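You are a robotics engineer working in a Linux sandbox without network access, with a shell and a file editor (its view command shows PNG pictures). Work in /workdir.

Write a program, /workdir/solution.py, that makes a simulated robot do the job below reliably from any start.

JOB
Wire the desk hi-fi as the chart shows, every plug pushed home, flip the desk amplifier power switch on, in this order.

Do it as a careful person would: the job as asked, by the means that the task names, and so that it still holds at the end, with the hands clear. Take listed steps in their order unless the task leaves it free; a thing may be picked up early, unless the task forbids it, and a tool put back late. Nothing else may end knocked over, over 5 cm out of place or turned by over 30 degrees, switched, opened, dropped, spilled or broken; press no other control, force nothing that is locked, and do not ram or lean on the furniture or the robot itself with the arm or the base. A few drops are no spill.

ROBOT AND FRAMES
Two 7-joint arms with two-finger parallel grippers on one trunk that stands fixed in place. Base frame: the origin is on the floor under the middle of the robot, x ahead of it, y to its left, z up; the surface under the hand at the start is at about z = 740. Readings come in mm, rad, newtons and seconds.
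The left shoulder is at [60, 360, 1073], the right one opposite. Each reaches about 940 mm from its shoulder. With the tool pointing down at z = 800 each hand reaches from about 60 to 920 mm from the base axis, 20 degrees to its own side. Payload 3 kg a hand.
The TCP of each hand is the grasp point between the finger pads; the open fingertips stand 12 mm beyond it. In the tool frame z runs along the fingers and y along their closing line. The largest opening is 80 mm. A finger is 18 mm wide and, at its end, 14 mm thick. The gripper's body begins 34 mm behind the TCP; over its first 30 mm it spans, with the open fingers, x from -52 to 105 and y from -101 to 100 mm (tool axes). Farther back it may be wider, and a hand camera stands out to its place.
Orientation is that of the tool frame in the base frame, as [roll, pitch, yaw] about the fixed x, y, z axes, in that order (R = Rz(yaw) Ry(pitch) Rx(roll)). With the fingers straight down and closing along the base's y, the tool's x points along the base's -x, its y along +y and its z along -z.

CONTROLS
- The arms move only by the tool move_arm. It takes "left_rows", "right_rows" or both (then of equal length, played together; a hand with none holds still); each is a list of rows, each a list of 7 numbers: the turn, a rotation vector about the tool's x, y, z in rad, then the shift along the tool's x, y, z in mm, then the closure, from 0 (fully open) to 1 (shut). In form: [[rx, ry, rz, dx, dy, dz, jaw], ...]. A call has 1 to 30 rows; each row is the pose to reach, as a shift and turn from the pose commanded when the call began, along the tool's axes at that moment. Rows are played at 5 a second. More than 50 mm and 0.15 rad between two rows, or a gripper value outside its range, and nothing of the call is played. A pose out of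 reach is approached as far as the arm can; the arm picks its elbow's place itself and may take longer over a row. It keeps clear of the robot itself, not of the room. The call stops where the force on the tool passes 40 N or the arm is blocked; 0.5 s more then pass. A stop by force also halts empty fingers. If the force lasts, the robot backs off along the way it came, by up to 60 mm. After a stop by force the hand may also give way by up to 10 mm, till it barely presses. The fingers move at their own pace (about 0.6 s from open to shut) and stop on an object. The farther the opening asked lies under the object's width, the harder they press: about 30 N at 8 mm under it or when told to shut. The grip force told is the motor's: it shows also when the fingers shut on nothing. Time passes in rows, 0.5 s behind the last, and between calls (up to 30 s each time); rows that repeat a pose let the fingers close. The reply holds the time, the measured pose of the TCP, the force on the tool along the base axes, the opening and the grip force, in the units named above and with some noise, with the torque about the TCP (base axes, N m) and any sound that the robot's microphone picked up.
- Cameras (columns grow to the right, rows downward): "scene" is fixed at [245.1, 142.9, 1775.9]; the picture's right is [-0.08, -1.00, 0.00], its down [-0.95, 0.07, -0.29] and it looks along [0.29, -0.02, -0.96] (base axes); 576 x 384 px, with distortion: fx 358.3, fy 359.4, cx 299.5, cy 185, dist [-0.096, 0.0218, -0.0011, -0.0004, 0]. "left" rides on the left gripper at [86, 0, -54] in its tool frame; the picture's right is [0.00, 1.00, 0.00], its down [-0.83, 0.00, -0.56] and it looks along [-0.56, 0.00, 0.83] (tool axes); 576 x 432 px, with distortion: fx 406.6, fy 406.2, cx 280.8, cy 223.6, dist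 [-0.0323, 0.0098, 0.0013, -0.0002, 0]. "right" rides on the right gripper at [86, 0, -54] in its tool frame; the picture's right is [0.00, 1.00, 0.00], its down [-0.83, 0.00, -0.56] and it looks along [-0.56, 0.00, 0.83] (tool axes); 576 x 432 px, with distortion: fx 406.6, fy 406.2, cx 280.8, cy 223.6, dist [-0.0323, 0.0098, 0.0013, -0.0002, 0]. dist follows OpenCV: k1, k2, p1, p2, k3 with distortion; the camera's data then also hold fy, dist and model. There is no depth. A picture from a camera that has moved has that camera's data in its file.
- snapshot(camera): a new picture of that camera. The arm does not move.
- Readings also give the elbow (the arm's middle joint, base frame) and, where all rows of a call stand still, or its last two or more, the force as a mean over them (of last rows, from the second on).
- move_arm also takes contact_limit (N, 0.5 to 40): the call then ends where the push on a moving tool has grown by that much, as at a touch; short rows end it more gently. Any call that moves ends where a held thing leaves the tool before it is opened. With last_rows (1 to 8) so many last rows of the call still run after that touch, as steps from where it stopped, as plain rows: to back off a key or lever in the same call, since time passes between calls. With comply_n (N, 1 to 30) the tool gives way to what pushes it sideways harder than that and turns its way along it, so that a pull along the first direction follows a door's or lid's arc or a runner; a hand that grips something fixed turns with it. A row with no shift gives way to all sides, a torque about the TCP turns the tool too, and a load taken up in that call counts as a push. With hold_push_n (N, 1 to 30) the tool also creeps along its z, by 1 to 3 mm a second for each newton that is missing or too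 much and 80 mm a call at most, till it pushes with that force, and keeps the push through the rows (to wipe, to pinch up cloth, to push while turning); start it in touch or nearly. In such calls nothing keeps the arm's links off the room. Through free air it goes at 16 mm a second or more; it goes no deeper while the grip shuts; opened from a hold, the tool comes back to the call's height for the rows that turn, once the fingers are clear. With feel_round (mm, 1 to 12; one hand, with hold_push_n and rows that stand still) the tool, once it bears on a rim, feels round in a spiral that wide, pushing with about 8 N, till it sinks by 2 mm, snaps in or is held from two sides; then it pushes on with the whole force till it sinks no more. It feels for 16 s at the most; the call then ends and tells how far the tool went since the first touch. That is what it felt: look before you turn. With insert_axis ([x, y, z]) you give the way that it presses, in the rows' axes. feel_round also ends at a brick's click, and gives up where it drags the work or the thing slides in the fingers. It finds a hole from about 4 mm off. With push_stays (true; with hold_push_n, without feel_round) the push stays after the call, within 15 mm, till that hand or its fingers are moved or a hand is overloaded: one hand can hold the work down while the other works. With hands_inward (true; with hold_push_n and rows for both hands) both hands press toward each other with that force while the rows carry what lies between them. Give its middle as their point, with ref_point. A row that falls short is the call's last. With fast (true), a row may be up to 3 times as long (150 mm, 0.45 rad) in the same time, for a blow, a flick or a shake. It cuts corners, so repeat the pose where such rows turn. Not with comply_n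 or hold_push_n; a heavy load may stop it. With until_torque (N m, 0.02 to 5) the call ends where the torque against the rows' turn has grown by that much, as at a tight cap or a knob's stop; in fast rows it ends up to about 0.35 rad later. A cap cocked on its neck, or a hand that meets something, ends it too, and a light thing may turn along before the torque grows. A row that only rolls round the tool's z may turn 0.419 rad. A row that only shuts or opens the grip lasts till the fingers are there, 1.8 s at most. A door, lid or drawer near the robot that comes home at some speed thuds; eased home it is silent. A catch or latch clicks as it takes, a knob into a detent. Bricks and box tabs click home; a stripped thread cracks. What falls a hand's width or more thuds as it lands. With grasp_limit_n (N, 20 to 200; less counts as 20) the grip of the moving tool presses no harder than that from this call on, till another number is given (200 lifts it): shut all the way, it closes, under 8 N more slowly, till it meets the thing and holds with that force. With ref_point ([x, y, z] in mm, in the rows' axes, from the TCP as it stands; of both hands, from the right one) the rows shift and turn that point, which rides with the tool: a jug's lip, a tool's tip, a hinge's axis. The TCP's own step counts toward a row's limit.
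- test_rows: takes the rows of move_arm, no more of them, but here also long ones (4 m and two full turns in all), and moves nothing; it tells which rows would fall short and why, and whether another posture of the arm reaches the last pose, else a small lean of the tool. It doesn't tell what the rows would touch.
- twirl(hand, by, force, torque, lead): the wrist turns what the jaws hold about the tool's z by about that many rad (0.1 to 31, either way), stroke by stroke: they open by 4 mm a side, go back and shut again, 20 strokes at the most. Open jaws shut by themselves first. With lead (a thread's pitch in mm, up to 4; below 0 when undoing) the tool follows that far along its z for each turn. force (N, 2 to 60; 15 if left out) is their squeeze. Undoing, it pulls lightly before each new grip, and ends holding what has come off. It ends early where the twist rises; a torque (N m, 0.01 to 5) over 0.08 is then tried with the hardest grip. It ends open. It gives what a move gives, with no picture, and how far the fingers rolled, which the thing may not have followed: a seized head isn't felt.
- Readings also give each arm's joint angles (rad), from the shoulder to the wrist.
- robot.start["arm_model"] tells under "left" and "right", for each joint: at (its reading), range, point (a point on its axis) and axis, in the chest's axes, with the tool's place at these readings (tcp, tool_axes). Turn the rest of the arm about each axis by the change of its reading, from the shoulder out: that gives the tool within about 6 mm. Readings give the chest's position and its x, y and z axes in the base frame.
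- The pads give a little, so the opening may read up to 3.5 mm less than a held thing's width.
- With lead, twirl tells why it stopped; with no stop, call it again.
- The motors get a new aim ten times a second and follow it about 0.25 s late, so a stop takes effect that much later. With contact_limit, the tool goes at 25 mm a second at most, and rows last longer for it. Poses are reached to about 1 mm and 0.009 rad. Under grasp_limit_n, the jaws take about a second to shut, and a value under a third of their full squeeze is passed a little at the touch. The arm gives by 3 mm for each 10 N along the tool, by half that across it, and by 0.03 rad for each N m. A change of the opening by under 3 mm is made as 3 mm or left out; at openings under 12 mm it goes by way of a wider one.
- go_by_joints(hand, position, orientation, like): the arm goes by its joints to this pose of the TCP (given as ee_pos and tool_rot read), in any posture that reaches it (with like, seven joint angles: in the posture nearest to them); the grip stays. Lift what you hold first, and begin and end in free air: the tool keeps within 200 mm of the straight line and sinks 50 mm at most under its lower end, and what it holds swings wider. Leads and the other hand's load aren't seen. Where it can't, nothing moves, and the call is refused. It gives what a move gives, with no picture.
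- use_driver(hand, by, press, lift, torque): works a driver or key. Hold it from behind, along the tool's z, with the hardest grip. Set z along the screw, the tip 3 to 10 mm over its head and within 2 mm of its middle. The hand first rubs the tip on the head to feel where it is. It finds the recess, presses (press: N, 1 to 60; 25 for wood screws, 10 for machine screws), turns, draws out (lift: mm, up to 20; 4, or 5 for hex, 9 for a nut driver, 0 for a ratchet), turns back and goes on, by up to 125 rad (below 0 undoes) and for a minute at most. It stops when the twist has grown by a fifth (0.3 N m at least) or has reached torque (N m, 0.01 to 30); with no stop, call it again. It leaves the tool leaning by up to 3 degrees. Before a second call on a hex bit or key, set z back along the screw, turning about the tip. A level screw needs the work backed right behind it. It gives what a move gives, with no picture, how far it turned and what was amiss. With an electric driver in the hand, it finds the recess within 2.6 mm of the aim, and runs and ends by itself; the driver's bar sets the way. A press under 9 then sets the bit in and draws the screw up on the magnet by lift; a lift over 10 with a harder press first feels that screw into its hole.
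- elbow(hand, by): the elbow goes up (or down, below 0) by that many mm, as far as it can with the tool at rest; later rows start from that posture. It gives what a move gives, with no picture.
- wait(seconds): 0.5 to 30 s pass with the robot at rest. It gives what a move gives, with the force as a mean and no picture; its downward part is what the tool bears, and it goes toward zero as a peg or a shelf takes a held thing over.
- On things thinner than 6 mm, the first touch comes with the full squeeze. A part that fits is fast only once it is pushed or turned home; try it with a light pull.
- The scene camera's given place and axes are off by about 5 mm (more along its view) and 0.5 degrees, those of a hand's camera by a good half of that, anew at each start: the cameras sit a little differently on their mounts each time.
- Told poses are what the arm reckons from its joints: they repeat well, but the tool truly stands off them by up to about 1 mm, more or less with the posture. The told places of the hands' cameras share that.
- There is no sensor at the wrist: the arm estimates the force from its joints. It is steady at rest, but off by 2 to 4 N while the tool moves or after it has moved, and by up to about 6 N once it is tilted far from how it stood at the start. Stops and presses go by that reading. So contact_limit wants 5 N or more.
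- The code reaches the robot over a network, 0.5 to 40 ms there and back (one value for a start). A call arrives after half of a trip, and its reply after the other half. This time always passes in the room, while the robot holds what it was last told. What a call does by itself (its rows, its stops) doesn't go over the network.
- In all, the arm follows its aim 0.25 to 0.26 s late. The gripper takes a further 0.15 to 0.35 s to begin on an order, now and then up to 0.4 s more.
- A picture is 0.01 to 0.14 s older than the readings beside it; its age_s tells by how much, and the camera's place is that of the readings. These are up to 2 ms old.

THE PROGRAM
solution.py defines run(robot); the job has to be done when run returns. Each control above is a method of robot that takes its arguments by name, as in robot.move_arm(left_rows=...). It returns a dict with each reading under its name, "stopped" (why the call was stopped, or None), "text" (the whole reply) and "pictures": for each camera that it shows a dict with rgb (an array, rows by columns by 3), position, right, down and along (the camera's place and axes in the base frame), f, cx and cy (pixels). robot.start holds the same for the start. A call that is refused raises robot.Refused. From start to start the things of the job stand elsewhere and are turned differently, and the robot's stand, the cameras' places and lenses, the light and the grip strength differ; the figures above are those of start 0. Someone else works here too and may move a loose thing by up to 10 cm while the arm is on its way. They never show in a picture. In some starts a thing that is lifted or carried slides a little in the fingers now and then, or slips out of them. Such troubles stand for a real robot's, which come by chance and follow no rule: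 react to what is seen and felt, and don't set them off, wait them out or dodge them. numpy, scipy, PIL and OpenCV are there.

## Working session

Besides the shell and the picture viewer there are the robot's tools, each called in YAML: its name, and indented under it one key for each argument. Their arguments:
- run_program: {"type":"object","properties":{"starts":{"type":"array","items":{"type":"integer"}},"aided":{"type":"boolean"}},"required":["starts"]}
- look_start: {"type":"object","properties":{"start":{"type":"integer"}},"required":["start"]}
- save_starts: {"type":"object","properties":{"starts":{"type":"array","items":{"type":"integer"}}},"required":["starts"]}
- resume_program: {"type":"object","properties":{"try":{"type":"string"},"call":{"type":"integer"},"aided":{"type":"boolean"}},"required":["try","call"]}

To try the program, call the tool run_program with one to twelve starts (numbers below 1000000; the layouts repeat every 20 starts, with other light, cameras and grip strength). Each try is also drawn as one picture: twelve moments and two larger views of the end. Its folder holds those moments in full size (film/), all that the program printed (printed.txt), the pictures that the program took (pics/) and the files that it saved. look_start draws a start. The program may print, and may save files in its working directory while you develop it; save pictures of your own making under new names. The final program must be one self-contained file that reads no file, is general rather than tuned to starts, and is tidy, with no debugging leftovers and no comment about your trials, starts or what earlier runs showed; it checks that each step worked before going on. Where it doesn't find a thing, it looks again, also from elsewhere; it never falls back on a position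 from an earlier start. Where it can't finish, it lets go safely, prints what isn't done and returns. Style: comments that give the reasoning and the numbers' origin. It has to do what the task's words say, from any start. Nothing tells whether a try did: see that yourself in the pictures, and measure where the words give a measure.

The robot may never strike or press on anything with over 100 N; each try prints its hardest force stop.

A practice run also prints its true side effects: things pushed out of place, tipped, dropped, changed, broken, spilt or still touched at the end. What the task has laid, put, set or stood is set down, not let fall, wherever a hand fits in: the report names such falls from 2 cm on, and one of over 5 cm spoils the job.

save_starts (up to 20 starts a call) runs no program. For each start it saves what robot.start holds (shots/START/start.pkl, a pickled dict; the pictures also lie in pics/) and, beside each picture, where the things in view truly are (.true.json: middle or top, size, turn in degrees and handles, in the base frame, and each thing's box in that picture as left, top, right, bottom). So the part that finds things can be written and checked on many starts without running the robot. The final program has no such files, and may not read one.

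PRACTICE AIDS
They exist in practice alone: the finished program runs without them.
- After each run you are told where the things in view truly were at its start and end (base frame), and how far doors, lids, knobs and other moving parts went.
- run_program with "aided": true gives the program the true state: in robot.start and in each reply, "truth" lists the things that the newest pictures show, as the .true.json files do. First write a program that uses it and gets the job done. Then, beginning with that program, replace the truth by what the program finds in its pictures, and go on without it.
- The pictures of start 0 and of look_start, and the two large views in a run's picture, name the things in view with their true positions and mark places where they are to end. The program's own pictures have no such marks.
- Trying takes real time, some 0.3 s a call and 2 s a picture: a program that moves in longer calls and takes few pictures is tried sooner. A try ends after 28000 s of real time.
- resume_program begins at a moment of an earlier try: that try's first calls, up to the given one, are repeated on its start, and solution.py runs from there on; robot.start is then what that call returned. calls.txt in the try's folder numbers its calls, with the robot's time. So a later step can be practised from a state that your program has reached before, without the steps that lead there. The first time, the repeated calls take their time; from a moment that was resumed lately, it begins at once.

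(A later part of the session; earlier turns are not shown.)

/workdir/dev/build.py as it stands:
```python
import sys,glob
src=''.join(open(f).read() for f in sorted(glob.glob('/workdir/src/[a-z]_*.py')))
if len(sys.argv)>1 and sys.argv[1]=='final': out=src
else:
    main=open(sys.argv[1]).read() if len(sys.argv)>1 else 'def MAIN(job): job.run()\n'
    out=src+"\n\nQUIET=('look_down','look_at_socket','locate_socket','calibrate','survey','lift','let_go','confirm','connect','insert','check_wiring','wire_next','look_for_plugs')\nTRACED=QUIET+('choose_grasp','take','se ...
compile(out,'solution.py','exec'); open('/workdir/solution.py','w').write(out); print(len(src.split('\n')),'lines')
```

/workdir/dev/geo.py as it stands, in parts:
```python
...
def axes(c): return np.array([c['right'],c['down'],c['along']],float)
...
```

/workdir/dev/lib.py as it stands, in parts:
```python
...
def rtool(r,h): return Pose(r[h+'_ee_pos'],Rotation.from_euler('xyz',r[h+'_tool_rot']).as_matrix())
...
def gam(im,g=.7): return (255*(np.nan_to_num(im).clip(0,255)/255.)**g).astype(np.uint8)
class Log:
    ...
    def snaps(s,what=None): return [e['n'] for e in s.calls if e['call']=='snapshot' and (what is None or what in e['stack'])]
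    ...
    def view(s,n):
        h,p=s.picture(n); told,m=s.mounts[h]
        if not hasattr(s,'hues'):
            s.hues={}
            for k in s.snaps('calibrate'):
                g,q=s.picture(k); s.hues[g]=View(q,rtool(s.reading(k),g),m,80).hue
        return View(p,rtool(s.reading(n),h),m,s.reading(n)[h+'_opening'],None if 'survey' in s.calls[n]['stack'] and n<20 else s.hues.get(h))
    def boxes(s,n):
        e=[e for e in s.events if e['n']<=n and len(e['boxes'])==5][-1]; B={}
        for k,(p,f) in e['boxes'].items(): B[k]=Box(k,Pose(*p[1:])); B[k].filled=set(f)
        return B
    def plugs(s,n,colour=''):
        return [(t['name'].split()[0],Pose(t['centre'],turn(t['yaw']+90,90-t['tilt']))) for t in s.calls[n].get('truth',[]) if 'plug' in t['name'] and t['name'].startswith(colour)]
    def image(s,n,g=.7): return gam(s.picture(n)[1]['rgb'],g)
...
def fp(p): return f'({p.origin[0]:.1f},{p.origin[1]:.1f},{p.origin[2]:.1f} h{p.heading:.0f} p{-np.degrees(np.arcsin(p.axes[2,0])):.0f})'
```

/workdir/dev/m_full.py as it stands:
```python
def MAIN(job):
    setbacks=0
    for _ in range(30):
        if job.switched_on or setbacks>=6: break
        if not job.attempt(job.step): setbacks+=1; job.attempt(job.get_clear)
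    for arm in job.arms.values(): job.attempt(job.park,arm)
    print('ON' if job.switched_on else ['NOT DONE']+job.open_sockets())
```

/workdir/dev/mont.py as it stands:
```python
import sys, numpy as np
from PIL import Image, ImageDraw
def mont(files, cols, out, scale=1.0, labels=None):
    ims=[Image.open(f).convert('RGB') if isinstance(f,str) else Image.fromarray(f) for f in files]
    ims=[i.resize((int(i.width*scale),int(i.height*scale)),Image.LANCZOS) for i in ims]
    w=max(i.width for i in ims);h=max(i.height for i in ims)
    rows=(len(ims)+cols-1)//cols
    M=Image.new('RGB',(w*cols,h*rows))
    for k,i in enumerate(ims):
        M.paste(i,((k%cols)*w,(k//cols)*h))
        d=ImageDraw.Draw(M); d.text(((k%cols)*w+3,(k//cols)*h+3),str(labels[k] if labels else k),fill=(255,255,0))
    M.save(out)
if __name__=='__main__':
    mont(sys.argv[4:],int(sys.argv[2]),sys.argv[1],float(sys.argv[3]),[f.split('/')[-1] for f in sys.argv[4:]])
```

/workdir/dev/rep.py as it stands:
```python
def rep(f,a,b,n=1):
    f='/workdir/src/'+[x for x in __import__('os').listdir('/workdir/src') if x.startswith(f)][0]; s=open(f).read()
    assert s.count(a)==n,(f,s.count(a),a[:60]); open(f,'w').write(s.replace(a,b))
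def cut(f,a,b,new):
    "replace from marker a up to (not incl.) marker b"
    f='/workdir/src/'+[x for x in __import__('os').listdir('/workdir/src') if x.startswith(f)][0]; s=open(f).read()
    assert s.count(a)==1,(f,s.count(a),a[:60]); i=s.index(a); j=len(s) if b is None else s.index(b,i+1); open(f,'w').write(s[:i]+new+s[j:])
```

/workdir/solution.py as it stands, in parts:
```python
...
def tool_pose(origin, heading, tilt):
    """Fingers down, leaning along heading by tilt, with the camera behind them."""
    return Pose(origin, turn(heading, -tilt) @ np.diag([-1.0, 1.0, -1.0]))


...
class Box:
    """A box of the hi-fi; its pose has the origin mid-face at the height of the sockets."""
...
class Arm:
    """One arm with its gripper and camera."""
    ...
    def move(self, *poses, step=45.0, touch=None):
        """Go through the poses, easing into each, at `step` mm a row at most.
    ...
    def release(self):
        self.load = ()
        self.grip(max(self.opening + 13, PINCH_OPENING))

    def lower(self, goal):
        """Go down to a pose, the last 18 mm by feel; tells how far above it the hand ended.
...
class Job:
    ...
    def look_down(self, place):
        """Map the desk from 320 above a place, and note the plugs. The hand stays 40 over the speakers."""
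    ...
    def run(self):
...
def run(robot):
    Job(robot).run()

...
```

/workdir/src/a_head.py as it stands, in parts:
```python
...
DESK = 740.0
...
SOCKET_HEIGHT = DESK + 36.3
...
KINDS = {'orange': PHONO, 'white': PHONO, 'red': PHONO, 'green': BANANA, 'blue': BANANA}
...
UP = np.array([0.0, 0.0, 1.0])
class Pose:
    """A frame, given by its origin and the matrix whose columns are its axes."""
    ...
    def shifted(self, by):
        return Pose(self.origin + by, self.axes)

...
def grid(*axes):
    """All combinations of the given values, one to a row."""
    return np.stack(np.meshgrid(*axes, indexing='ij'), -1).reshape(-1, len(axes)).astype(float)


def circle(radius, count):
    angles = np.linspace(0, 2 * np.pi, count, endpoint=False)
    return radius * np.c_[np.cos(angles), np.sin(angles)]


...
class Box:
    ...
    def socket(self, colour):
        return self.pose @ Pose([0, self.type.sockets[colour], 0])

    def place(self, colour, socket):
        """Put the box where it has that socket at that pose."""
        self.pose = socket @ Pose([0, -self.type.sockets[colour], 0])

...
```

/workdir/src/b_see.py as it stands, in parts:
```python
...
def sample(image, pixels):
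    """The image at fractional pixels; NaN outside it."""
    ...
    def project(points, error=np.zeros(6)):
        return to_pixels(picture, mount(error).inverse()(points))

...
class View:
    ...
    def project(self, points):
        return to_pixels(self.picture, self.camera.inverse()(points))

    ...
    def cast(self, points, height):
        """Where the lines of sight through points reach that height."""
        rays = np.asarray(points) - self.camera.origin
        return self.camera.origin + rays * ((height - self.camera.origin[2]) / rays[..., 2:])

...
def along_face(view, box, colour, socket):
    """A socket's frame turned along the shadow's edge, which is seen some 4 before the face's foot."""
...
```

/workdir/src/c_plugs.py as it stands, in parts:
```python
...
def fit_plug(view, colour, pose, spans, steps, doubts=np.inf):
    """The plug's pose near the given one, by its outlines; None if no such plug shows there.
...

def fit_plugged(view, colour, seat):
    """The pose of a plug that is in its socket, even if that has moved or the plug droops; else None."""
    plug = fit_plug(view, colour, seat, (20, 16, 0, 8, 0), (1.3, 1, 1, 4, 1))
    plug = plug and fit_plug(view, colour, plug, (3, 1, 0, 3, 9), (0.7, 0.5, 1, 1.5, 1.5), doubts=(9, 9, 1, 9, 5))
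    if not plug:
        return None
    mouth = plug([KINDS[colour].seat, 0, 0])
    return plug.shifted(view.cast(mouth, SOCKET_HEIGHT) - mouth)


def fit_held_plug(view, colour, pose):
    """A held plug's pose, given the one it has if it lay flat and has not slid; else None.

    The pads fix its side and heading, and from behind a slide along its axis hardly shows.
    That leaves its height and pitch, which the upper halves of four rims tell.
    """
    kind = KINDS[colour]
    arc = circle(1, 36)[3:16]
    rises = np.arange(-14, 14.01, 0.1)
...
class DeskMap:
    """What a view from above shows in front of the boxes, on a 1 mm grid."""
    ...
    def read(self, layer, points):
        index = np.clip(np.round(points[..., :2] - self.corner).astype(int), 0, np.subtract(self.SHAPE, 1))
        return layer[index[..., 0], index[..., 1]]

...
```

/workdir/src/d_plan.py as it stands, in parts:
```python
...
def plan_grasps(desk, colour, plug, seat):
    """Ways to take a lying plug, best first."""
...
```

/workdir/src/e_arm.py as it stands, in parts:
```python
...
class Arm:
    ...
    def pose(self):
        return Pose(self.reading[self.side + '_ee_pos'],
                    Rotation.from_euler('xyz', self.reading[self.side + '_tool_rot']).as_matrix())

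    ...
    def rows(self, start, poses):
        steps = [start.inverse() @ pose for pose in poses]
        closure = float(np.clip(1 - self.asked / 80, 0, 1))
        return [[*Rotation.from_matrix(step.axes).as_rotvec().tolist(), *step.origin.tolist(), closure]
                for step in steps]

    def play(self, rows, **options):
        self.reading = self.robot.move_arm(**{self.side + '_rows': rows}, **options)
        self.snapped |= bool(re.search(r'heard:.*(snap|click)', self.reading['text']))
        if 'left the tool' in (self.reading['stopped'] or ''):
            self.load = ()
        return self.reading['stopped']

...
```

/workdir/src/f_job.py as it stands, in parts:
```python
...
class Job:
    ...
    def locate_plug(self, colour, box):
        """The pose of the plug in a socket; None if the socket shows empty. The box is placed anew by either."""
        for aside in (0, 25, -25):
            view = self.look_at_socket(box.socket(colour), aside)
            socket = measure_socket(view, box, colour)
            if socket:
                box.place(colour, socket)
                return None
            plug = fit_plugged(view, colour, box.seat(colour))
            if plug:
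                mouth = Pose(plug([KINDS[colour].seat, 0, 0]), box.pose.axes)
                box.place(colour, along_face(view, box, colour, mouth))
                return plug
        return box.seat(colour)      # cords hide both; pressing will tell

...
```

View /workdir/view/a.png

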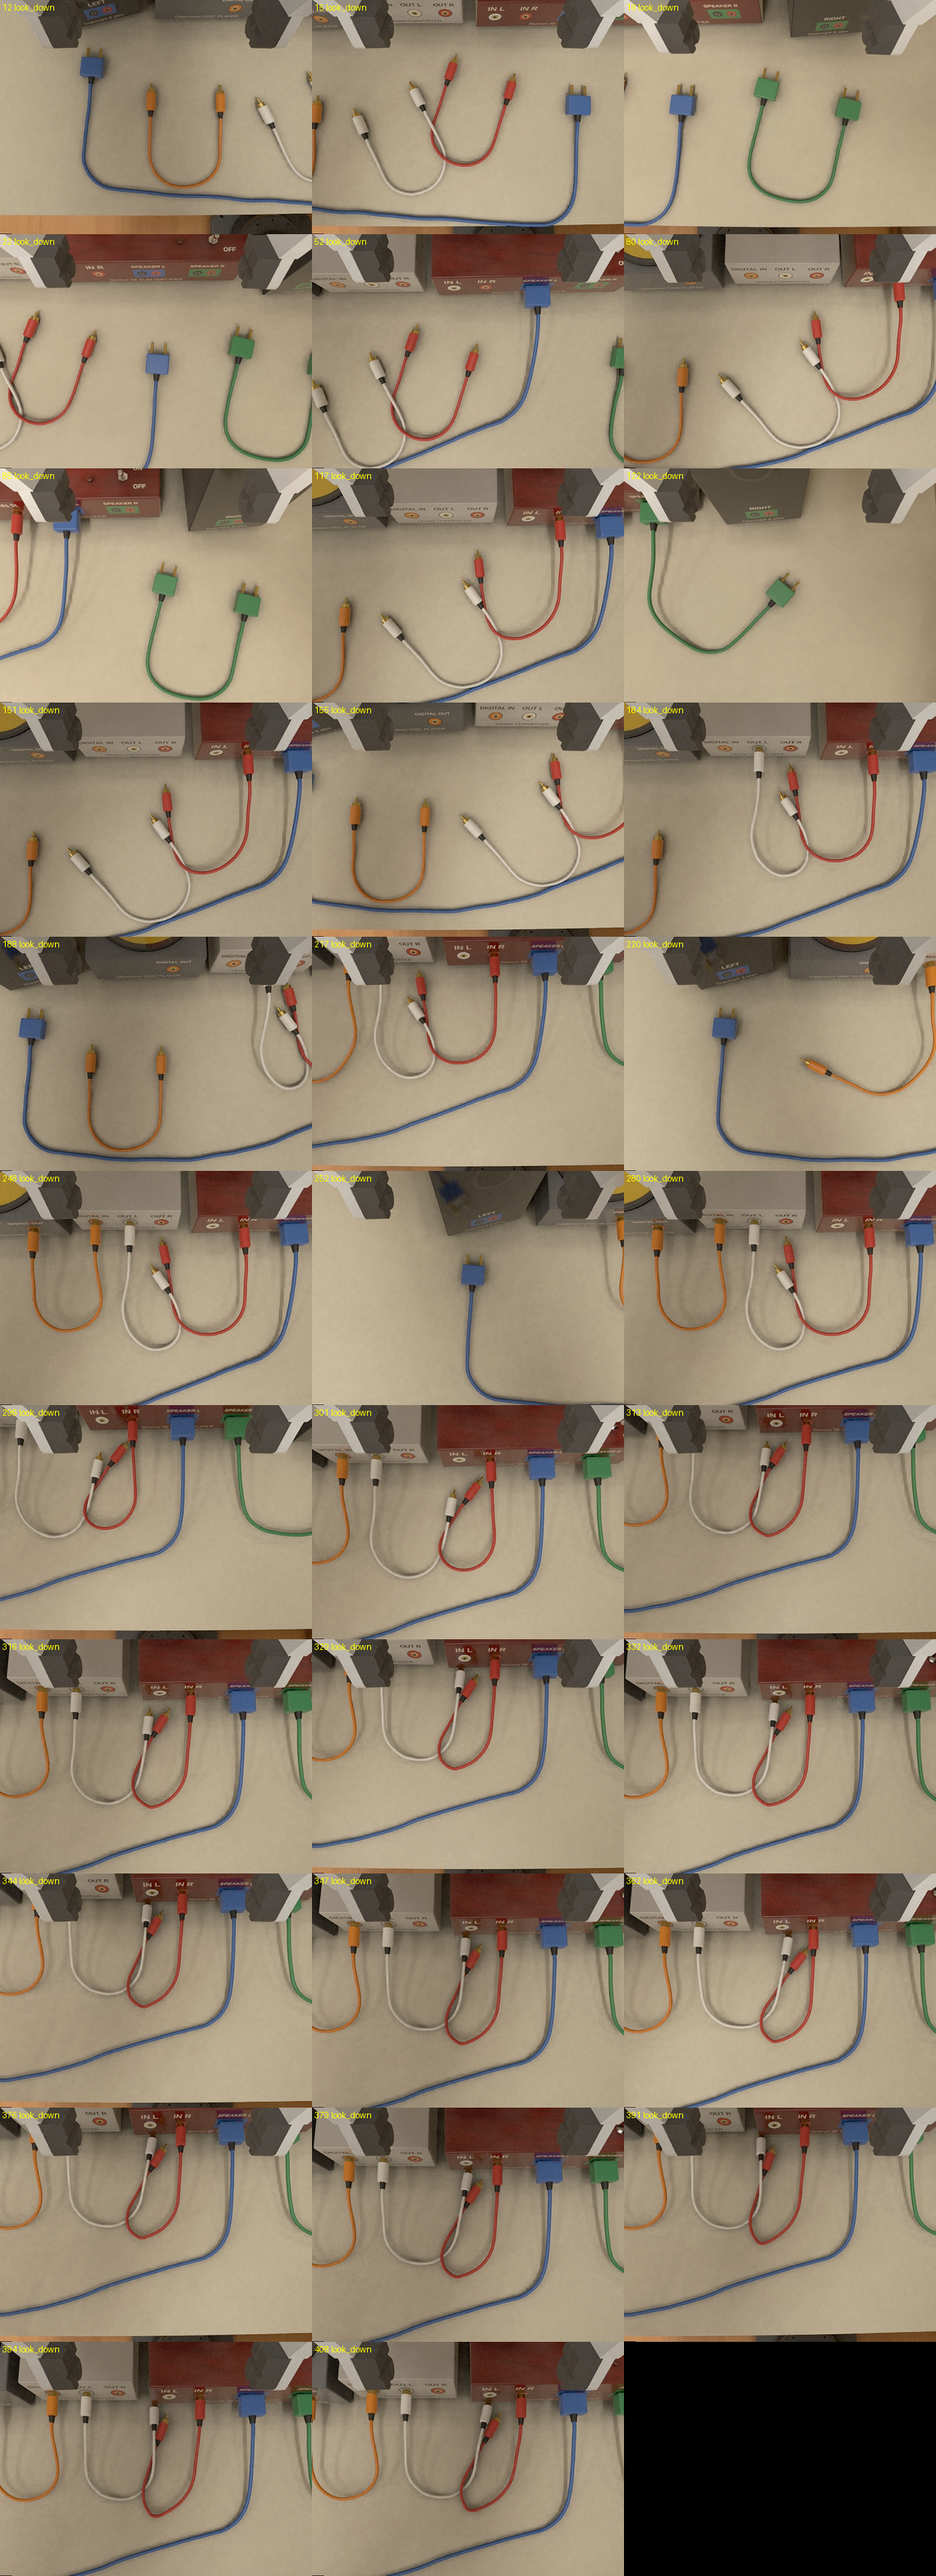

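```bash
cd /workdir && cat > /tmp/top.py <<'E'
exec(open('/workdir/dev/lib.py').read())
def top(L,N,B,mid,k=1.0,W=420,H=330):
    xs=mid[0]+25-np.arange(int(H*k))/k; ys=mid[1]+W/2-np.arange(int(W*k))/k
    P=grid(xs,ys,[DESK+4]).reshape(len(xs),len(ys),3); out=np.zeros((*P.shape[:2],3)); best=np.full(P.shape[:2],1e9)
    for n in N:
        v=L.view(n); im=sample(v.rgb,v.project(P)); d=np.linalg.norm(P-v.camera.origin,axis=2)+1e6*np.isnan(im[...,0])
        m=(d<best)&(d<1e5); out[m]=im[m]; best[m]=d[m]
    out=gam(out)
    for b in B.values():
        for c in b.type.sockets:
            s=b.socket(c).origin; col={'red':(255,0,0),'white':(255,255,255),'orange':(255,140,0),'blue':(0,0,255),'green':(0,160,0)}[c]
            cv2.circle(out,(int((mid[1]+W/2-s[1])*k),int((mid[0]+25-s[0])*k)),5,col,-1)
    return out
def middle(B): return (B['converter'].socket('red').origin+B['amplifier'].socket('white').origin)/2
if __name__=='__main__':
    ims=[];lab=[]
    for s in range(20):
        r=sorted(glob.glob(f'runs/01[0-5]_start{s}'))
        r=[x for x in r if glob.glob(x+'/log.pkl') and not x.startswith('runs/013')][-1]
        L=Log(r[5:]); t=[e['n'] for e in L.events if e['event']=='choose_grasp'][0]
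        N=[n for n in L.snaps('look_down') if n<=t]; B=L.boxes(t)
        ims.append(top(L,N,B,middle(B),0.9)); lab.append(r[5:])
    mont(ims,4,'view/a.png',1,lab)
E
python3 /tmp/top.py
```

```text
(no output)
```

View /workdir/view/a.png

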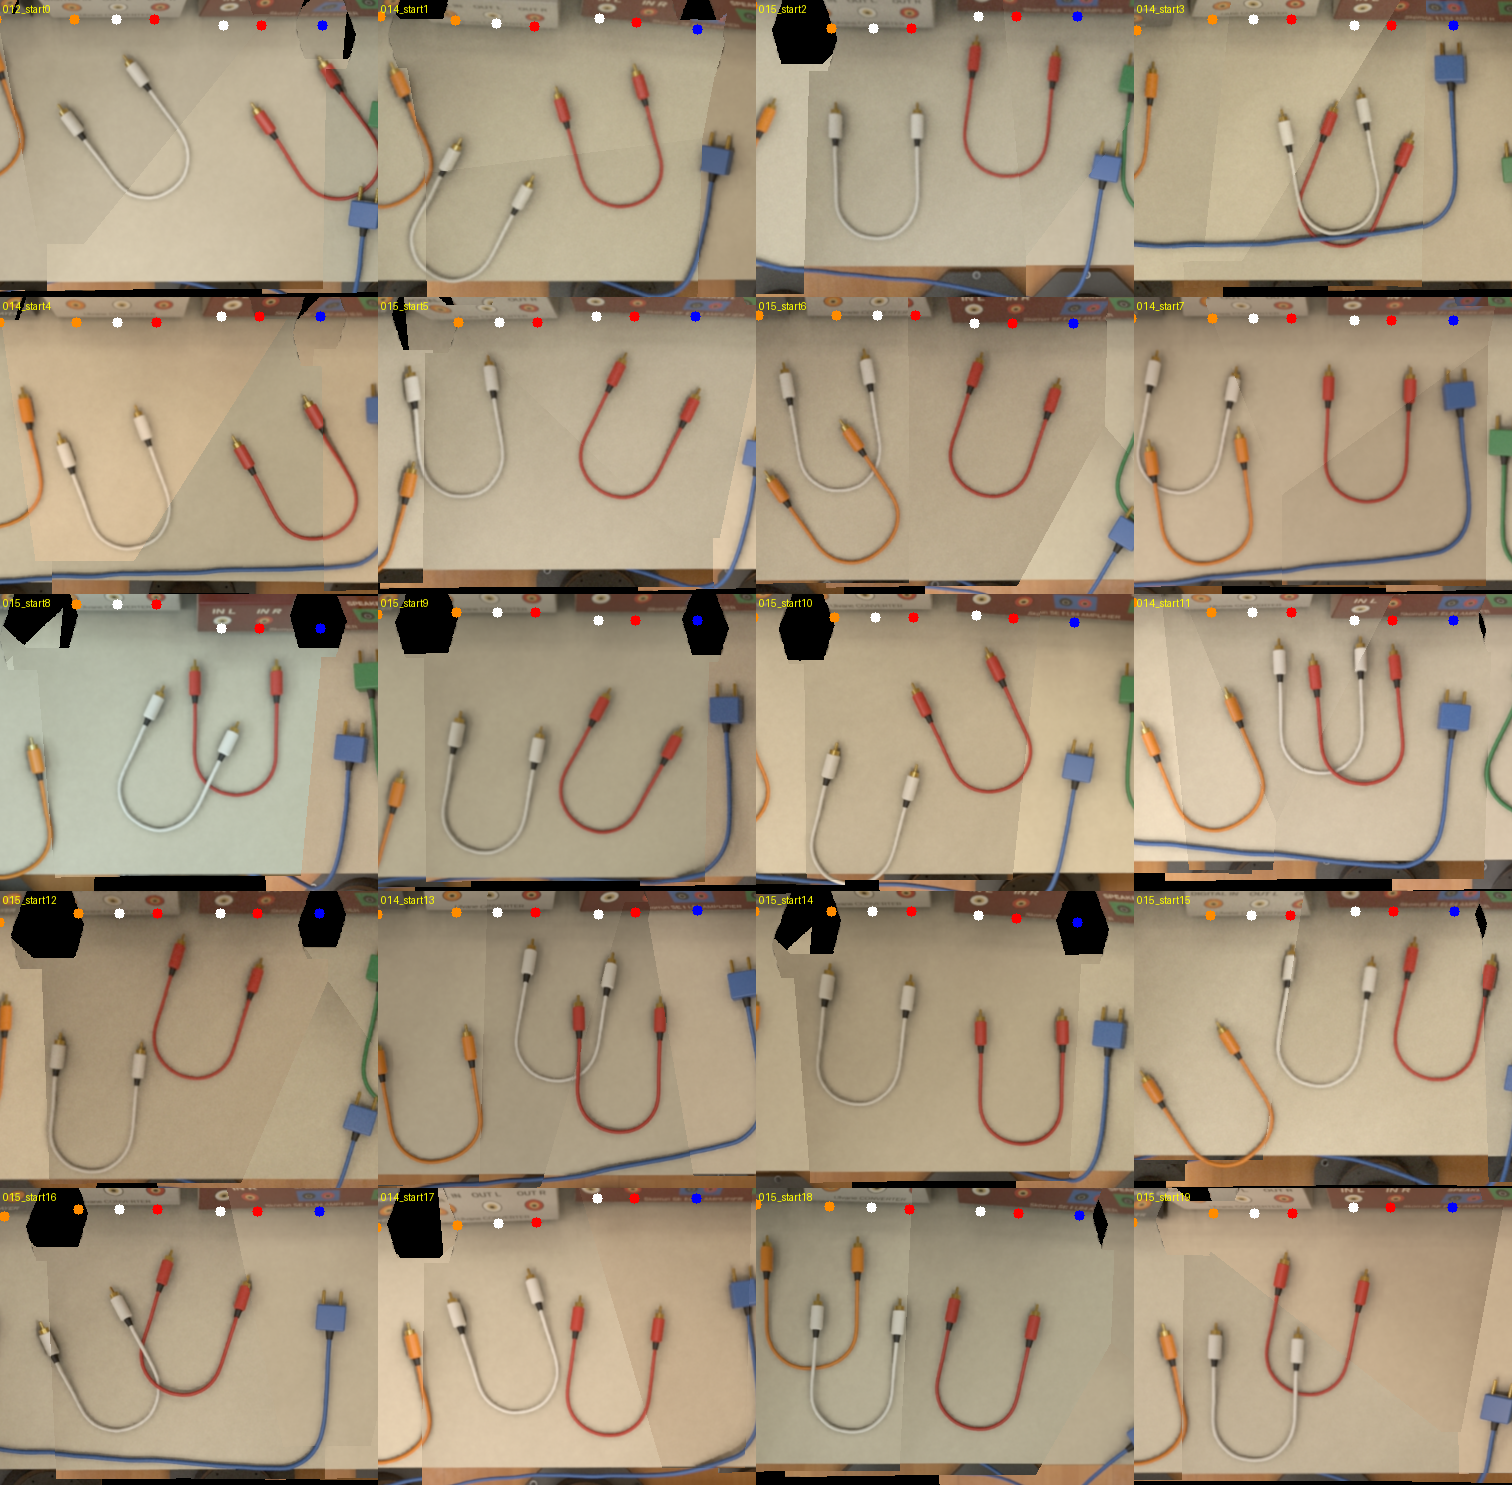

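```bash
cd /workdir && cat dev/rep.py && cat > /tmp/p5.py <<'E'
exec(open('/workdir/dev/rep.py').read())
cut('c','def fit_plugged','def fit_held_plug','''def fit_plugged(view, colour, seat):
    """The pose of a plug that is in its socket, even if that has moved or the plug droops; else None."""
    seat = seat.shifted(-0.7 * UP)      # the play of the pin in its hole
    for spans in ((9, 5, 0, 3, 0), (20, 16, 0, 8, 0)):
        plug = fit_plug(view, colour, seat, spans, (1.3, 1, 1, 3, 1))
        plug = plug and fit_plug(view, colour, plug, (3, 1, 0, 3, 9), (0.7, 0.5, 1, 1.5, 1.5), doubts=(9, 9, 1, 9, 5))
        if plug:
            mouth = plug([KINDS[colour].seat, 0, 0])
            return plug.shifted(view.cast(mouth, seat.origin[2]) - mouth)
    return None


''')
rep('f','''                mouth = Pose(plug([KINDS[colour].seat, 0, 0]), box.pose.axes)
                box.place(colour, along_face(view, box, colour, mouth))
''','''                x, y, _ = plug([KINDS[colour].seat, 0, 0])
                box.place(colour, Pose([x, y, SOCKET_HEIGHT], box.pose.axes))
''')
E
python3 /tmp/p5.py; sed -i 's/h=along_face.*/h=f.heading/' /tmp/fe3.py; python3 /tmp/fe3.py | cut -c1-600
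cat > /tmp/g.py <<'E'
exec(open('/workdir/dev/lib.py').read())
L=Log(sys.argv[1])
for n in map(int,sys.argv[2:]):
    B=L.boxes(n); v=L.view(n); d=DeskMap(v,B,v.camera.origin)
    for c in ('white','red'):
        for p in d.plugs(c):
            G=plan_grasps(d,c,p,B['amplifier'].seat(c)); print(n,c,fp(p),[(round(g.cost),g.firm,g.covered) for g in G[:1]])
E
python3 /tmp/g.py 015_start16 15 52 80 280
```

```text
def rep(f,a,b,n=1):
    f='/workdir/src/'+[x for x in __import__('os').listdir('/workdir/src') if x.startswith(f)][0]; s=open(f).read()
    assert s.count(a)==n,(f,s.count(a),a[:60]); open(f,'w').write(s.replace(a,b))
def cut(f,a,b,new):
    "replace from marker a up to (not incl.) marker b"
    f='/workdir/src/'+[x for x in __import__('os').listdir('/workdir/src') if x.startswith(f)][0]; s=open(f).read()
    assert s.count(a)==1,(f,s.count(a),a[:60]); i=s.index(a); j=len(s) if b is None else s.index(b,i+1); open(f,'w').write(s[:i]+new+s[j:])
[]
248 [-1.29 -0.06  0.06 -0.41 -1.09  0.15] [1.33 0.54 0.86 1.58 1.72 1.04] [4.8 1.5 2.5 5.5 8.  4.1]
('014_start1', 103, 'white', 'amplifier') [-4.7 -0.4  1.4  0.3 -2.   2.5]
('014_start1', 323, 'red', 'converter') [-4.7 -0.1  2.   1.4 -2.   0.9]
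('014_start11', 146, 'red', 'converter') [-3.4 -0.1  1.7  0.3 -3.  -3.8]
('014_start11', 162, 'red', 'converter') [-3.8  0.6  1.8 -0.1 -4.  -3.9]
('014_start13', 226, 'orange', 'converter') [ 0.1 -0.8 -0.8  3.2  4.   0.2]
('014_start18', 113, 'white', 'amplifier') [-1.1  0.4  0.3 -2.6 -4.  -0.1]
('014_start3', 279, 'red', 'converter') [-0.6  0.5  0.1 -3.  -4.  -1.6]
('014_start4', 204, 'red', 'converter') [-4.8 -0.   1.9  0.7 -3.  -0.9]
('015_start14', 115, 'white', 'amplifier') [-1.4 -1.   1.1 -3.5 -5.   2. ]
('015_start14', 131, 'white', 'amplifier') [-0.7  0.2  0.7 -3.7 -4.   2.4]
('015_start14', 247, 'orange', 'player') [-2.1 -0.2  1.1 -3.5 -5.   0.1]
('015_start14', 263, 'orange', 'player') [-3.1 -0.9  1.9 -2.7 -6.   2.2]
('015_start14', 280, 'orange', 'player') [-2.8 -0.7  1.9 -2.7 -6.   2. ]
('015_start14', 399, 'orange', 'player') [-2.  -0.5  2.4 -3.6 -6.   1.9]
('015_start14', 416, 'orange', 'player') [-2.6 -1.   2.5 -3.8 -7.   2.2]
('015_start14', 434, 'orange', 'player') [-3.3 -0.2  2.3 -4.8 -8.   2.9]
('015_start14', 505, 'orange', 'player') [-3.7 -0.   1.9 -5.5 -8.   2.8]
('015_start14', 545, 'orange', 'player') [-3.1  0.1  2.1 -5.2 -8.   2.6]
('015_start14', 585, 'orange', 'player') [-3.8 -0.1  2.2 -5.  -8.   2.4]
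('015_start15', 130, 'orange', 'converter') [1.  0.3 0.1 1.4 1.  3.9]
('015_start15', 212, 'red', 'converter') [-0.6 -0.4  0.8 -3.6 -4.  -2.1]
('015_start15', 229, 'red', 'converter') [-3.  -0.2  2.2 -1.1 -4.  -1.3]
('015_start18', 115, 'white', 'amplifier') [-1.   0.3  0.2 -2.3 -3.   3.7]
('015_start5', 68, 'red', 'converter') [-1.  -0.2 -0.6 -0.4 -0.  -4.1]
('015_start5', 360, 'orange', 'converter') [-2.9 -0.6  1.2 -0.1 -2.   3.4]
('015_start5', 378, 'white', 'converter') [-3.2 -0.9  1.4  0.3 -2.   3.7]
157 [ 0.88  0.02 -0.9  -0.96 -0.06  0.07] [1.04 0.56 0.28 0.52 0.23 1.04] [3.3 2.4 1.7 2.4 1.  2.6]
15 white (538.0,227.2,747.0 h28 p-0) [(5, True, np.False_)]
15 white (498.1,307.5,747.0 h25 p-0) [(0, True, np.False_)]
15 red (548.9,92.8,747.0 h-18 p-0) [(0, True, np.False_)]
15 red (576.9,178.4,747.0 h-18 p-0) [(0, True, np.False_)]
52 white (537.6,227.7,747.0 h27 p-0) [(5, True, np.False_)]
52 white (497.9,307.9,747.0 h23 p-0) [(0, True, np.True_)]
52 red (576.8,178.5,747.0 h-18 p-0) [(0, True, np.False_)]
52 red (548.6,92.8,747.0 h-18 p-0) [(0, True, np.False_)]
80 white (544.0,191.4,747.0 h35 p-0) [(66, False, np.False_)]
80 white (498.0,304.6,747.0 h43 p-0) [(0, True, np.False_)]
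80 red (583.4,182.2,747.0 h6 p-0) [(54, np.False_, np.False_)]
280 white (576.2,187.0,747.0 h33 p-0) [(69, False, np.False_)]
280 red (613.8,180.8,747.0 h11 p-0) [(62, np.False_, np.False_)]
```

```bash
cd /workdir && cat dev/exp.py; sed -n 280,296p runs/015_start16/calls.txt | cut -c1-150; python3 - <<'E'
exec(open('/workdir/dev/lib.py').read())
L=Log('015_start16')
for n in range(280,299):
    r=L.calls[n]
    if 'left_ee_pos' in r: print(n,r['call'],r['stack'][-1:],r['left_ee_pos'],r['left_opening'],[(c[0],fp(p)) for c,p in L.plugs(n) if c in('red','white') and p.origin[2]<900 and p.origin[0]<635][:3] if r['call']=='snapshot' else '')
print({k:fp(b.pose) for k,b in L.boxes(280).items()})
E
```

```text
import sys,glob
src=''.join(open(f).read() for f in sorted(glob.glob('/workdir/src/[a-z]_*.py')))
pre='''
def bare_arm(robot,side):
    a=Arm.__new__(Arm); a.robot,a.side,a.reading=robot,side,robot.start; a.sign=1 if side=='left' else -1; a.asked=0; a.load=(); a.snapped=False; return a
def show(a,tag,colour,y):
    T=[t for t in a.reading.get('truth',[]) if t['name'].startswith(colour) and 'plug' in t['name']]
    t=min(T,key=lambda t:abs(t['centre'][1]-y)) if T else None
    print(tag,a.pose.origin.round(1),a.force,a.reading[a.side+'_wrist_torque'],t and (t['centre'],t['yaw']+90,90-t['tilt']),re.findall('heard.*',a.reading['text']),(a.reading['stopped'] or '')[:60])
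'''
open('/workdir/solution.py','w').write(src+pre+open(sys.argv[1]).read())
280 398.9 s snapshot
281 399.3 s test_rows
282 399.5 s test_rows
283 402.2 s move_arm
284 402.3 s snapshot
285 404.0 s move_arm
286 405.4 s move_arm
287 407.1 s move_arm
288 413.2 s move_arm
289 415.7 s move_arm
290 415.8 s test_rows
291 418.9 s move_arm
292 419.8 s move_arm
293 421.5 s move_arm
294 423.2 s move_arm
295 424.9 s move_arm
296 424.9 s test_rows
283 move_arm ['take'] [571.0, 184.8, 807.9] 39.9 
285 move_arm ['take'] [571.1, 184.8, 807.9] 34.0 
286 move_arm ['take'] [571.0, 183.9, 776.0] 34.0 
287 move_arm ['take'] [570.7, 183.7, 758.4] 34.0 
288 move_arm ['take'] [570.7, 183.7, 758.3] 14.2 
289 move_arm ['lift'] [571.0, 183.7, 808.0] 14.5 
291 move_arm ['set_down'] [567.3, 121.8, 788.7] 14.5 
292 move_arm ['set_down'] [565.5, 123.0, 777.5] 14.5 
293 move_arm ['set_down'] [567.3, 122.5, 759.2] 14.5 
294 move_arm ['set_down'] [567.3, 122.5, 759.2] 27.4 
295 move_arm ['set_down'] [567.2, 122.1, 807.9] 27.4 
297 move_arm ['look_down'] [528.5, 36.1, 969.9] 79.9 
{'amplifier': '(645.3,11.2,776.3 h1 p-0)', 'converter': '(648.6,230.3,776.3 h0 p-0)', 'player': '(639.8,390.6,776.3 h1 p-0)', 'left speaker': '(634.7,540.5,776.3 h14 p-0)', 'right speaker': '(631.1,-215.0,776.3 h5 p-0)'}
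```

```bash
cd /workdir && cat > dev/resume.py <<'E'
# python3 dev/resume.py RUN n [main.py]: a solution.py that goes on with the job from that call
import sys,subprocess
exec(open('/workdir/dev/lib.py').read())
L=Log(sys.argv[1]); n=int(sys.argv[2]); B=L.boxes(n); L.view(L.snaps()[-1])
P=lambda p:f'Pose({p.origin.tolist()},np.array({p.axes.tolist()}))'
s='''
def _init(self,robot,side):
    self.robot,self.side,self.reading=robot,side,robot.start; self.sign=1 if side=='left' else -1; self.asked=self.opening; self.load=(); self.snapped=False
    self.told_mount,self.mount,self.hue,robot.start[side+'_joint angles0']=_ARMS[side]
Arm.__init__=_init
'''
s+='_ARMS={'+','.join(f"'{h}':({P(L.mounts[h][0])},{P(L.mounts[h][1])},np.array({L.hues[h].tolist()}),0)" for h in('left','right'))+'}\n'
s+='def SETUP(job):\n'
for k,b in B.items(): s+=f"    job.boxes['{k}']=Box('{k}',{P(b.pose)}); job.boxes['{k}'].filled=set({sorted(b.filled)})\n"
side=[e for e in L.events if e['n']<=n][-1]['side']
s+=f"    job.arm=job.arms['{side}']\n"
for h in('left','right'): s+=f"    job.robot.start=dict(job.robot.start); job.robot.start['{h}_joint angles']={list(L.calls[0][h+'_joint angles'])}\n"
main=open(sys.argv[3] if len(sys.argv)>3 else '/workdir/dev/m_full.py').read().replace('def MAIN(job):\n','def MAIN(job):\n    SETUP(job)\n')
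open('/tmp/m_res.py','w').write(s+main); subprocess.run(['python3','/workdir/dev/build.py','/tmp/m_res.py'])
E
cat > /tmp/m1.py <<'E'
def MAIN(job):
    a=job.arm; a.asked=0
    p=a.pose
    a.move(p.shifted([0,0,10]),step=10)
    a.move(tool_pose([545,160,768],20,5),tool_pose([555,110,768],0,5),step=10)
    a.lower(tool_pose([555,110,759],0,5)); a.release(); a.move(a.pose.shifted([0,0,50]))
    job.look_down(np.array([560,150,740.]))
E
python3 dev/resume.py 015_start16 288 /tmp/m1.py
```

```text
1661 lines
```

resume_program:
  try: "015_start16"
  call: 288
  aided: true

```text
start 16: the program ran to its end; ended at 425 s after 8 calls; force stops 0; side effects: none; picture: runs/018_start16/film.png
truly, at the start (base frame, mm): orange digital lead middle [436.0, 424.0, 743.0]; orange phono plug middle [519.0, 472.0, 747.0], turned -92.0 degrees; orange phono plug middle [516.0, 372.0, 747.0], turned -92.0 degrees; white signal lead middle [445.0, 231.0, 744.0]; white phono plug middle [499.0, 307.0, 747.0], turned -65.0 degrees; white phono plug middle [538.0, 227.0, 747.0], turned -62.0 degrees; red signal lead middle [485.0, 160.0, 745.0]; red phono plug middle [577.0, 178.0, 747.0], turned -108.0 degrees; red phono plug middle [549.0, 92.0, 747.0], turned -108.0 degrees; blue speaker lead middle [403.0, 286.0, 743.0]; blue banana plug middle [569.0, 557.0, 747.0], turned -94.0 degrees; blue banana plug middle [528.0, -6.0, 747.0], turned -94.0 degrees; green speaker lead middle [442.0, -162.0, 743.0]; green banana plug middle [552.0, -127.0, 747.0], turned -104.0 degrees; green banana plug middle [524.0, -244.0, 747.0], turned -104.0 degrees; desk amplifier power switch middle [671.0, -73.0, 820.0], turned to -0.0 degrees (shut 0.0, open 36.0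)
truly, at the end (base frame, mm): orange digital lead middle [548.0, 310.0, 765.0]; orange phono plug middle [625.0, 355.0, 776.0], turned -89.0 degrees; orange phono plug middle [634.0, 272.0, 776.0], turned -90.0 degrees; white signal lead middle [529.0, 190.0, 753.0]; white phono plug middle [633.0, 227.0, 775.0], turned -90.0 degrees; white phono plug middle [580.0, 114.0, 747.0], turned -107.0 degrees; red signal lead middle [539.0, 97.0, 758.0]; red phono plug middle [597.0, 76.0, 747.0], turned -137.0 degrees; red phono plug middle [629.0, 74.0, 776.0], turned -89.0 degrees; blue speaker lead middle [461.0, 274.0, 750.0]; blue banana plug middle [624.0, 537.0, 776.0], turned -76.0 degrees; blue banana plug middle [634.0, 6.0, 776.0], turned -89.0 degrees; green speaker lead middle [532.0, -142.0, 762.0]; green banana plug middle [635.0, -69.0, 776.0], turned -89.0 degrees; green banana plug middle [619.0, -216.0, 776.0], turned -86.0 degrees; desk amplifier power switch middle [671.0, -73.0, 820.0], turned to -0.0 degrees (shut 0.0, open 36.0)
truly, parts that move: desk amplifier power switch turns from 0 (shut) to 36 (open) degrees: -0 at the start, -0 to -0 on the way, -0 at the end
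calls 8 robot time 424.7 real 31
```

```bash
cd /workdir && ls runs | tail -3 && ls runs/018_start16 runs/018_start16/pics && python3 - <<'E'
exec(open('/workdir/dev/lib.py').read())
L=Log('018_start16'); M=Log('015_start16')
ims=[M.image(n)[::-1,::-1].copy() for n in (280,284)]+[L.image(n)[::-1,::-1].copy() for n in L.snaps()]
mont(ims,3,'view/a.png',0.9,['280','284','after'])
E
```

```text
016_start14
017_start14
018_start16
runs/018_start16:
calls.txt
film
film.png
log.pkl
pics
printed.txt
solution.py
trace.txt

runs/018_start16/pics:
335_left.json
335_left.png
```

View /workdir/view/a.png

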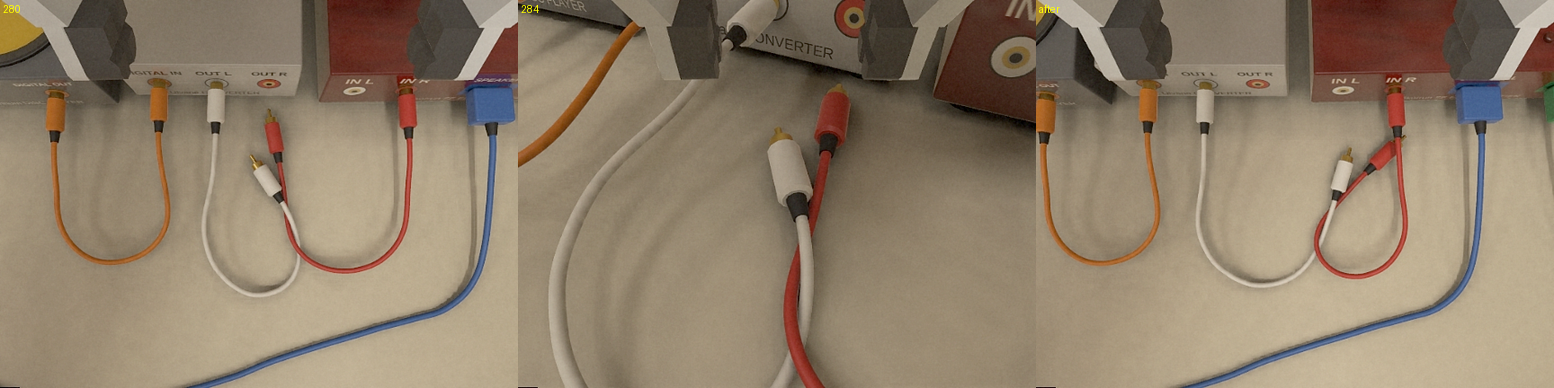

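```bash
cd /workdir && python3 - <<'E'
exec(open('/workdir/dev/lib.py').read())
L=Log('015_start16')
for n in list(range(317,324))+list(range(349,358)):
    r=L.calls[n]
    if 'left_ee_pos' in r: print(n,r['call'][:4],r['stack'][-1:],r['left_ee_pos'],round(rtool(r,'left').heading),r['left_opening'],r['left_ft_force'],r['args'],(r['stopped'] or '')[:30])
n=[k for k in L.snaps('take') if 349<k<356][0]
print([(c,fp(p)) for c,p in L.plugs(n) if c in('red','white')])
mont([L.image(k)[::-1,::-1].copy() for k in (347,n)],2,'view/a.png',1,['347',str(n)])
E
grep -h "passed its limit" runs/0*/trace.txt | grep -v '!!' | sed -E 's/.*(\[.*\]).*at ([0-9]+) N.*/\1 \2/' | sort | uniq -c; grep -l "passed its limit" runs/0*/trace.txt
```

```text
318 move ['drag'] [496.0, 138.1, 807.8] 57 17.5 [2.8, 0.3, -1.1] {} 
319 move ['drag'] [495.1, 139.5, 772.0] 58 17.5 [-0.4, -0.9, -0.2] {} 
320 move ['drag'] [496.3, 138.8, 753.2] 58 17.5 [0.4, -1.3, -0.7] {'contact_limit': 6.0} 
321 move ['drag'] [496.1, 138.8, 753.7] 58 2.6 [1.0, -0.8, -1.0] {} 
322 move ['drag'] [471.9, 134.7, 760.7] 88 3.0 [6.2, -1.5, 0.3] {'contact_limit': 9.0} stopped in row 7 (left hand): 
323 move ['get_clear'] [472.6, 134.4, 761.4] 88 16.8 [0.2, 0.0, 0.0] {} 
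350 move ['take'] [597.6, 116.5, 808.8] -7 39.9 [1.2, -1.2, 1.5] {} 
352 move ['take'] [597.7, 116.5, 808.8] -7 31.0 [1.3, -1.1, 1.5] {} 
353 move ['take'] [598.6, 115.1, 777.1] -7 31.0 [0.5, 0.6, 0.6] {} 
354 move ['take'] [597.0, 115.5, 760.3] -7 31.0 [0.5, 1.2, 2.0] {'contact_limit': 6.0} 
355 move ['take'] [598.0, 112.9, 767.2] -7 14.5 [0.4, 2.1, 6.9] {} stopped in row 1 (left hand): 
356 move ['get_clear'] [598.1, 113.1, 767.4] -7 27.7 [0.6, 1.2, 2.4] {} 
357 move ['get_clear'] [581.1, 112.8, 826.8] -7 27.7 [1.4, 0.5, 0.3] {'contact_limit': 9.0} 
[('white', '(633.0,227.0,775.0 h-1 p-2)'), ('white', '(627.0,124.0,748.0 h-4 p7)'), ('red', '(609.0,113.0,747.0 h-28 p0)'), ('red', '(628.0,75.0,776.0 h-2 p1)')]
      1 ['get_clear'] 57
      1 ['look_down'] 44
      1 ['look_down'] 46
      1 ['push'] 40
      1 ['take'] 117
      1 ['take'] 126
      1 ['take'] 66
      1 [] 59
runs/011_start0/trace.txt
runs/015_start16/trace.txt
runs/015_start8/trace.txt
```

View /workdir/view/a.png

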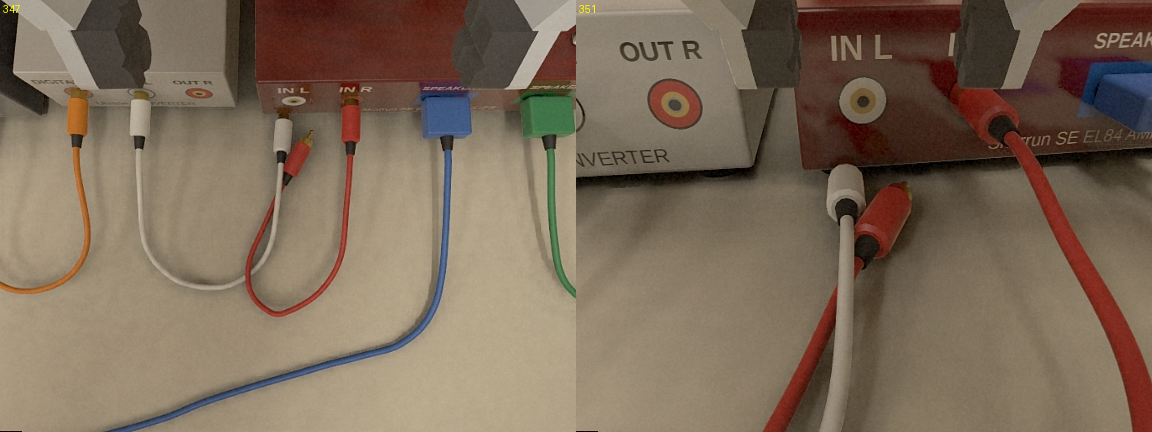

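```bash
cd /workdir && cat > /tmp/m1.py <<'E'
def MAIN(job):
    a=job.arm; p=a.pose
    for o in (27,23,19,15,11):
        a.asked=o; s=a.play(a.rows(a.pose,[p]*3)); print(o,a.opening,a.force,a.pose.origin.round(1),s)
        if s: break
E
python3 dev/resume.py 015_start16 354 /tmp/m1.py
```

```text
1661 lines
```

resume_program:
  try: "015_start16"
  call: 354
  aided: true

```text
start 16: the program ran to its end; ended at 522 s after 5 calls; force stops 0; side effects: set white lead b is still touched; set red lead a is still touched; picture: runs/019_start16/film.png
truly, at the start (base frame, mm): orange digital lead middle [436.0, 424.0, 743.0]; orange phono plug middle [519.0, 472.0, 747.0], turned -92.0 degrees; orange phono plug middle [516.0, 372.0, 747.0], turned -92.0 degrees; white signal lead middle [445.0, 231.0, 744.0]; white phono plug middle [499.0, 307.0, 747.0], turned -65.0 degrees; white phono plug middle [538.0, 227.0, 747.0], turned -62.0 degrees; red signal lead middle [485.0, 160.0, 745.0]; red phono plug middle [577.0, 178.0, 747.0], turned -108.0 degrees; red phono plug middle [549.0, 92.0, 747.0], turned -108.0 degrees; blue speaker lead middle [403.0, 286.0, 743.0]; blue banana plug middle [569.0, 557.0, 747.0], turned -94.0 degrees; blue banana plug middle [528.0, -6.0, 747.0], turned -94.0 degrees; green speaker lead middle [442.0, -162.0, 743.0]; green banana plug middle [552.0, -127.0, 747.0], turned -104.0 degrees; green banana plug middle [524.0, -244.0, 747.0], turned -104.0 degrees; desk amplifier power switch middle [671.0, -73.0, 820.0], turned to -0.0 degrees (shut 0.0, open 36.0)
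truly, at the end (base frame, mm): orange digital lead middle [548.0, 310.0, 765.0]; orange phono plug middle [625.0, 355.0, 776.0], turned -89.0 degrees; orange phono plug middle [634.0, 272.0, 776.0], turned -90.0 degrees; white signal lead middle [550.0, 175.0, 754.0]; white phono plug middle [633.0, 227.0, 775.0], turned -90.0 degrees; white phono plug middle [627.0, 118.0, 749.0], turned -92.0 degrees; red signal lead middle [539.0, 109.0, 755.0]; red phono plug middle [609.0, 107.0, 747.0], turned -120.0 degrees; blue speaker lead middle [461.0, 274.0, 750.0]; blue banana plug middle [624.0, 537.0, 776.0], turned -76.0 degrees; green speaker lead middle [532.0, -142.0, 762.0]; green banana plug middle [635.0, -69.0, 776.0], turned -89.0 degrees; green banana plug middle [619.0, -216.0, 776.0], turned -86.0 degrees; desk amplifier power switch middle [671.0, -73.0, 820.0], turned to -0.0 degrees (shut 0.0, open 36.0); desk amplifier middle [721.0, 13.0, 810.0], turned -89.0 degrees; desk converter middle [724.0, 230.0, 799.0], turned -90.0 degrees
truly, parts that move: desk amplifier power switch turns from 0 (shut) to 36 (open) degrees: -0 at the start, -0 to -0 on the way, -0 at the end
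27 27.1 [0.5 1.2 2. ] [596.8 115.7 760. ] None
23 23.1 [0.4 1.1 2. ] [596.8 115.7 760. ] None
19 19.1 [0.5 0.5 3.1] [596.8 115.6 760.5] None
15 16.5 [-1.5  0.3  6.7] [596.3 115.1 761.7] None
11 13.2 [-4.8  0.  12.3] [596.3 114.7 763.5] None
calls 5 robot time 521.6 real 11
```

```bash
cd /workdir && cat > /tmp/m1.py <<'E'
def MAIN(job):
    a=job.arm; p=a.pose
    a.asked=0; s=a.play(a.rows(a.pose,[p]*6),grasp_limit_n=20); print(a.opening,a.force,a.pose.origin.round(1),s)
E
python3 dev/resume.py 015_start16 354 /tmp/m1.py
```

```text
1661 lines
```

resume_program:
  try: "015_start16"
  call: 354
  aided: true

```text
start 16: the program ran to its end; ended at 519 s after 1 calls; force stops 0; side effects: set white lead b is still touched; set red lead a is still touched; set white lead is still touched; picture: runs/020_start16/film.png
truly, at the start (base frame, mm): orange digital lead middle [436.0, 424.0, 743.0]; orange phono plug middle [519.0, 472.0, 747.0], turned -92.0 degrees; orange phono plug middle [516.0, 372.0, 747.0], turned -92.0 degrees; white signal lead middle [445.0, 231.0, 744.0]; white phono plug middle [499.0, 307.0, 747.0], turned -65.0 degrees; white phono plug middle [538.0, 227.0, 747.0], turned -62.0 degrees; red signal lead middle [485.0, 160.0, 745.0]; red phono plug middle [577.0, 178.0, 747.0], turned -108.0 degrees; red phono plug middle [549.0, 92.0, 747.0], turned -108.0 degrees; blue speaker lead middle [403.0, 286.0, 743.0]; blue banana plug middle [569.0, 557.0, 747.0], turned -94.0 degrees; blue banana plug middle [528.0, -6.0, 747.0], turned -94.0 degrees; green speaker lead middle [442.0, -162.0, 743.0]; green banana plug middle [552.0, -127.0, 747.0], turned -104.0 degrees; green banana plug middle [524.0, -244.0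, 747.0], turned -104.0 degrees; desk amplifier power switch middle [671.0, -73.0, 820.0], turned to -0.0 degrees (shut 0.0, open 36.0)
truly, at the end (base frame, mm): orange digital lead middle [548.0, 310.0, 765.0]; orange phono plug middle [625.0, 355.0, 776.0], turned -89.0 degrees; orange phono plug middle [634.0, 272.0, 776.0], turned -90.0 degrees; white signal lead middle [551.0, 175.0, 756.0]; white phono plug middle [633.0, 227.0, 775.0], turned -90.0 degrees; white phono plug middle [627.0, 114.0, 749.0], turned -101.0 degrees; red signal lead middle [543.0, 117.0, 756.0]; red phono plug middle [607.0, 105.0, 747.0], turned -135.0 degrees; red phono plug middle [628.0, 75.0, 776.0], turned -91.0 degrees; blue speaker lead middle [461.0, 274.0, 750.0]; blue banana plug middle [624.0, 537.0, 776.0], turned -76.0 degrees; blue banana plug middle [634.0, 6.0, 776.0], turned -89.0 degrees; green speaker lead middle [532.0, -142.0, 762.0]; green banana plug middle [635.0, -69.0, 776.0], turned -89.0 degrees; green banana plug middle [619.0, -216.0, 776.0], turned -86.0 degrees; desk amplifier power switch middle [671.0, -73.0, 820.0], turned to -0.0 degrees (shut 0.0, open 36.0)
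truly, parts that move: desk amplifier power switch turns from 0 (shut) to 36 (open) degrees: -0 at the start, -0 to -0 on the way, -0 at the end
5.0 [-5.7  2.3 16. ] [596.8 114.6 765.5] None
calls 1 robot time 519.0 real 10
```

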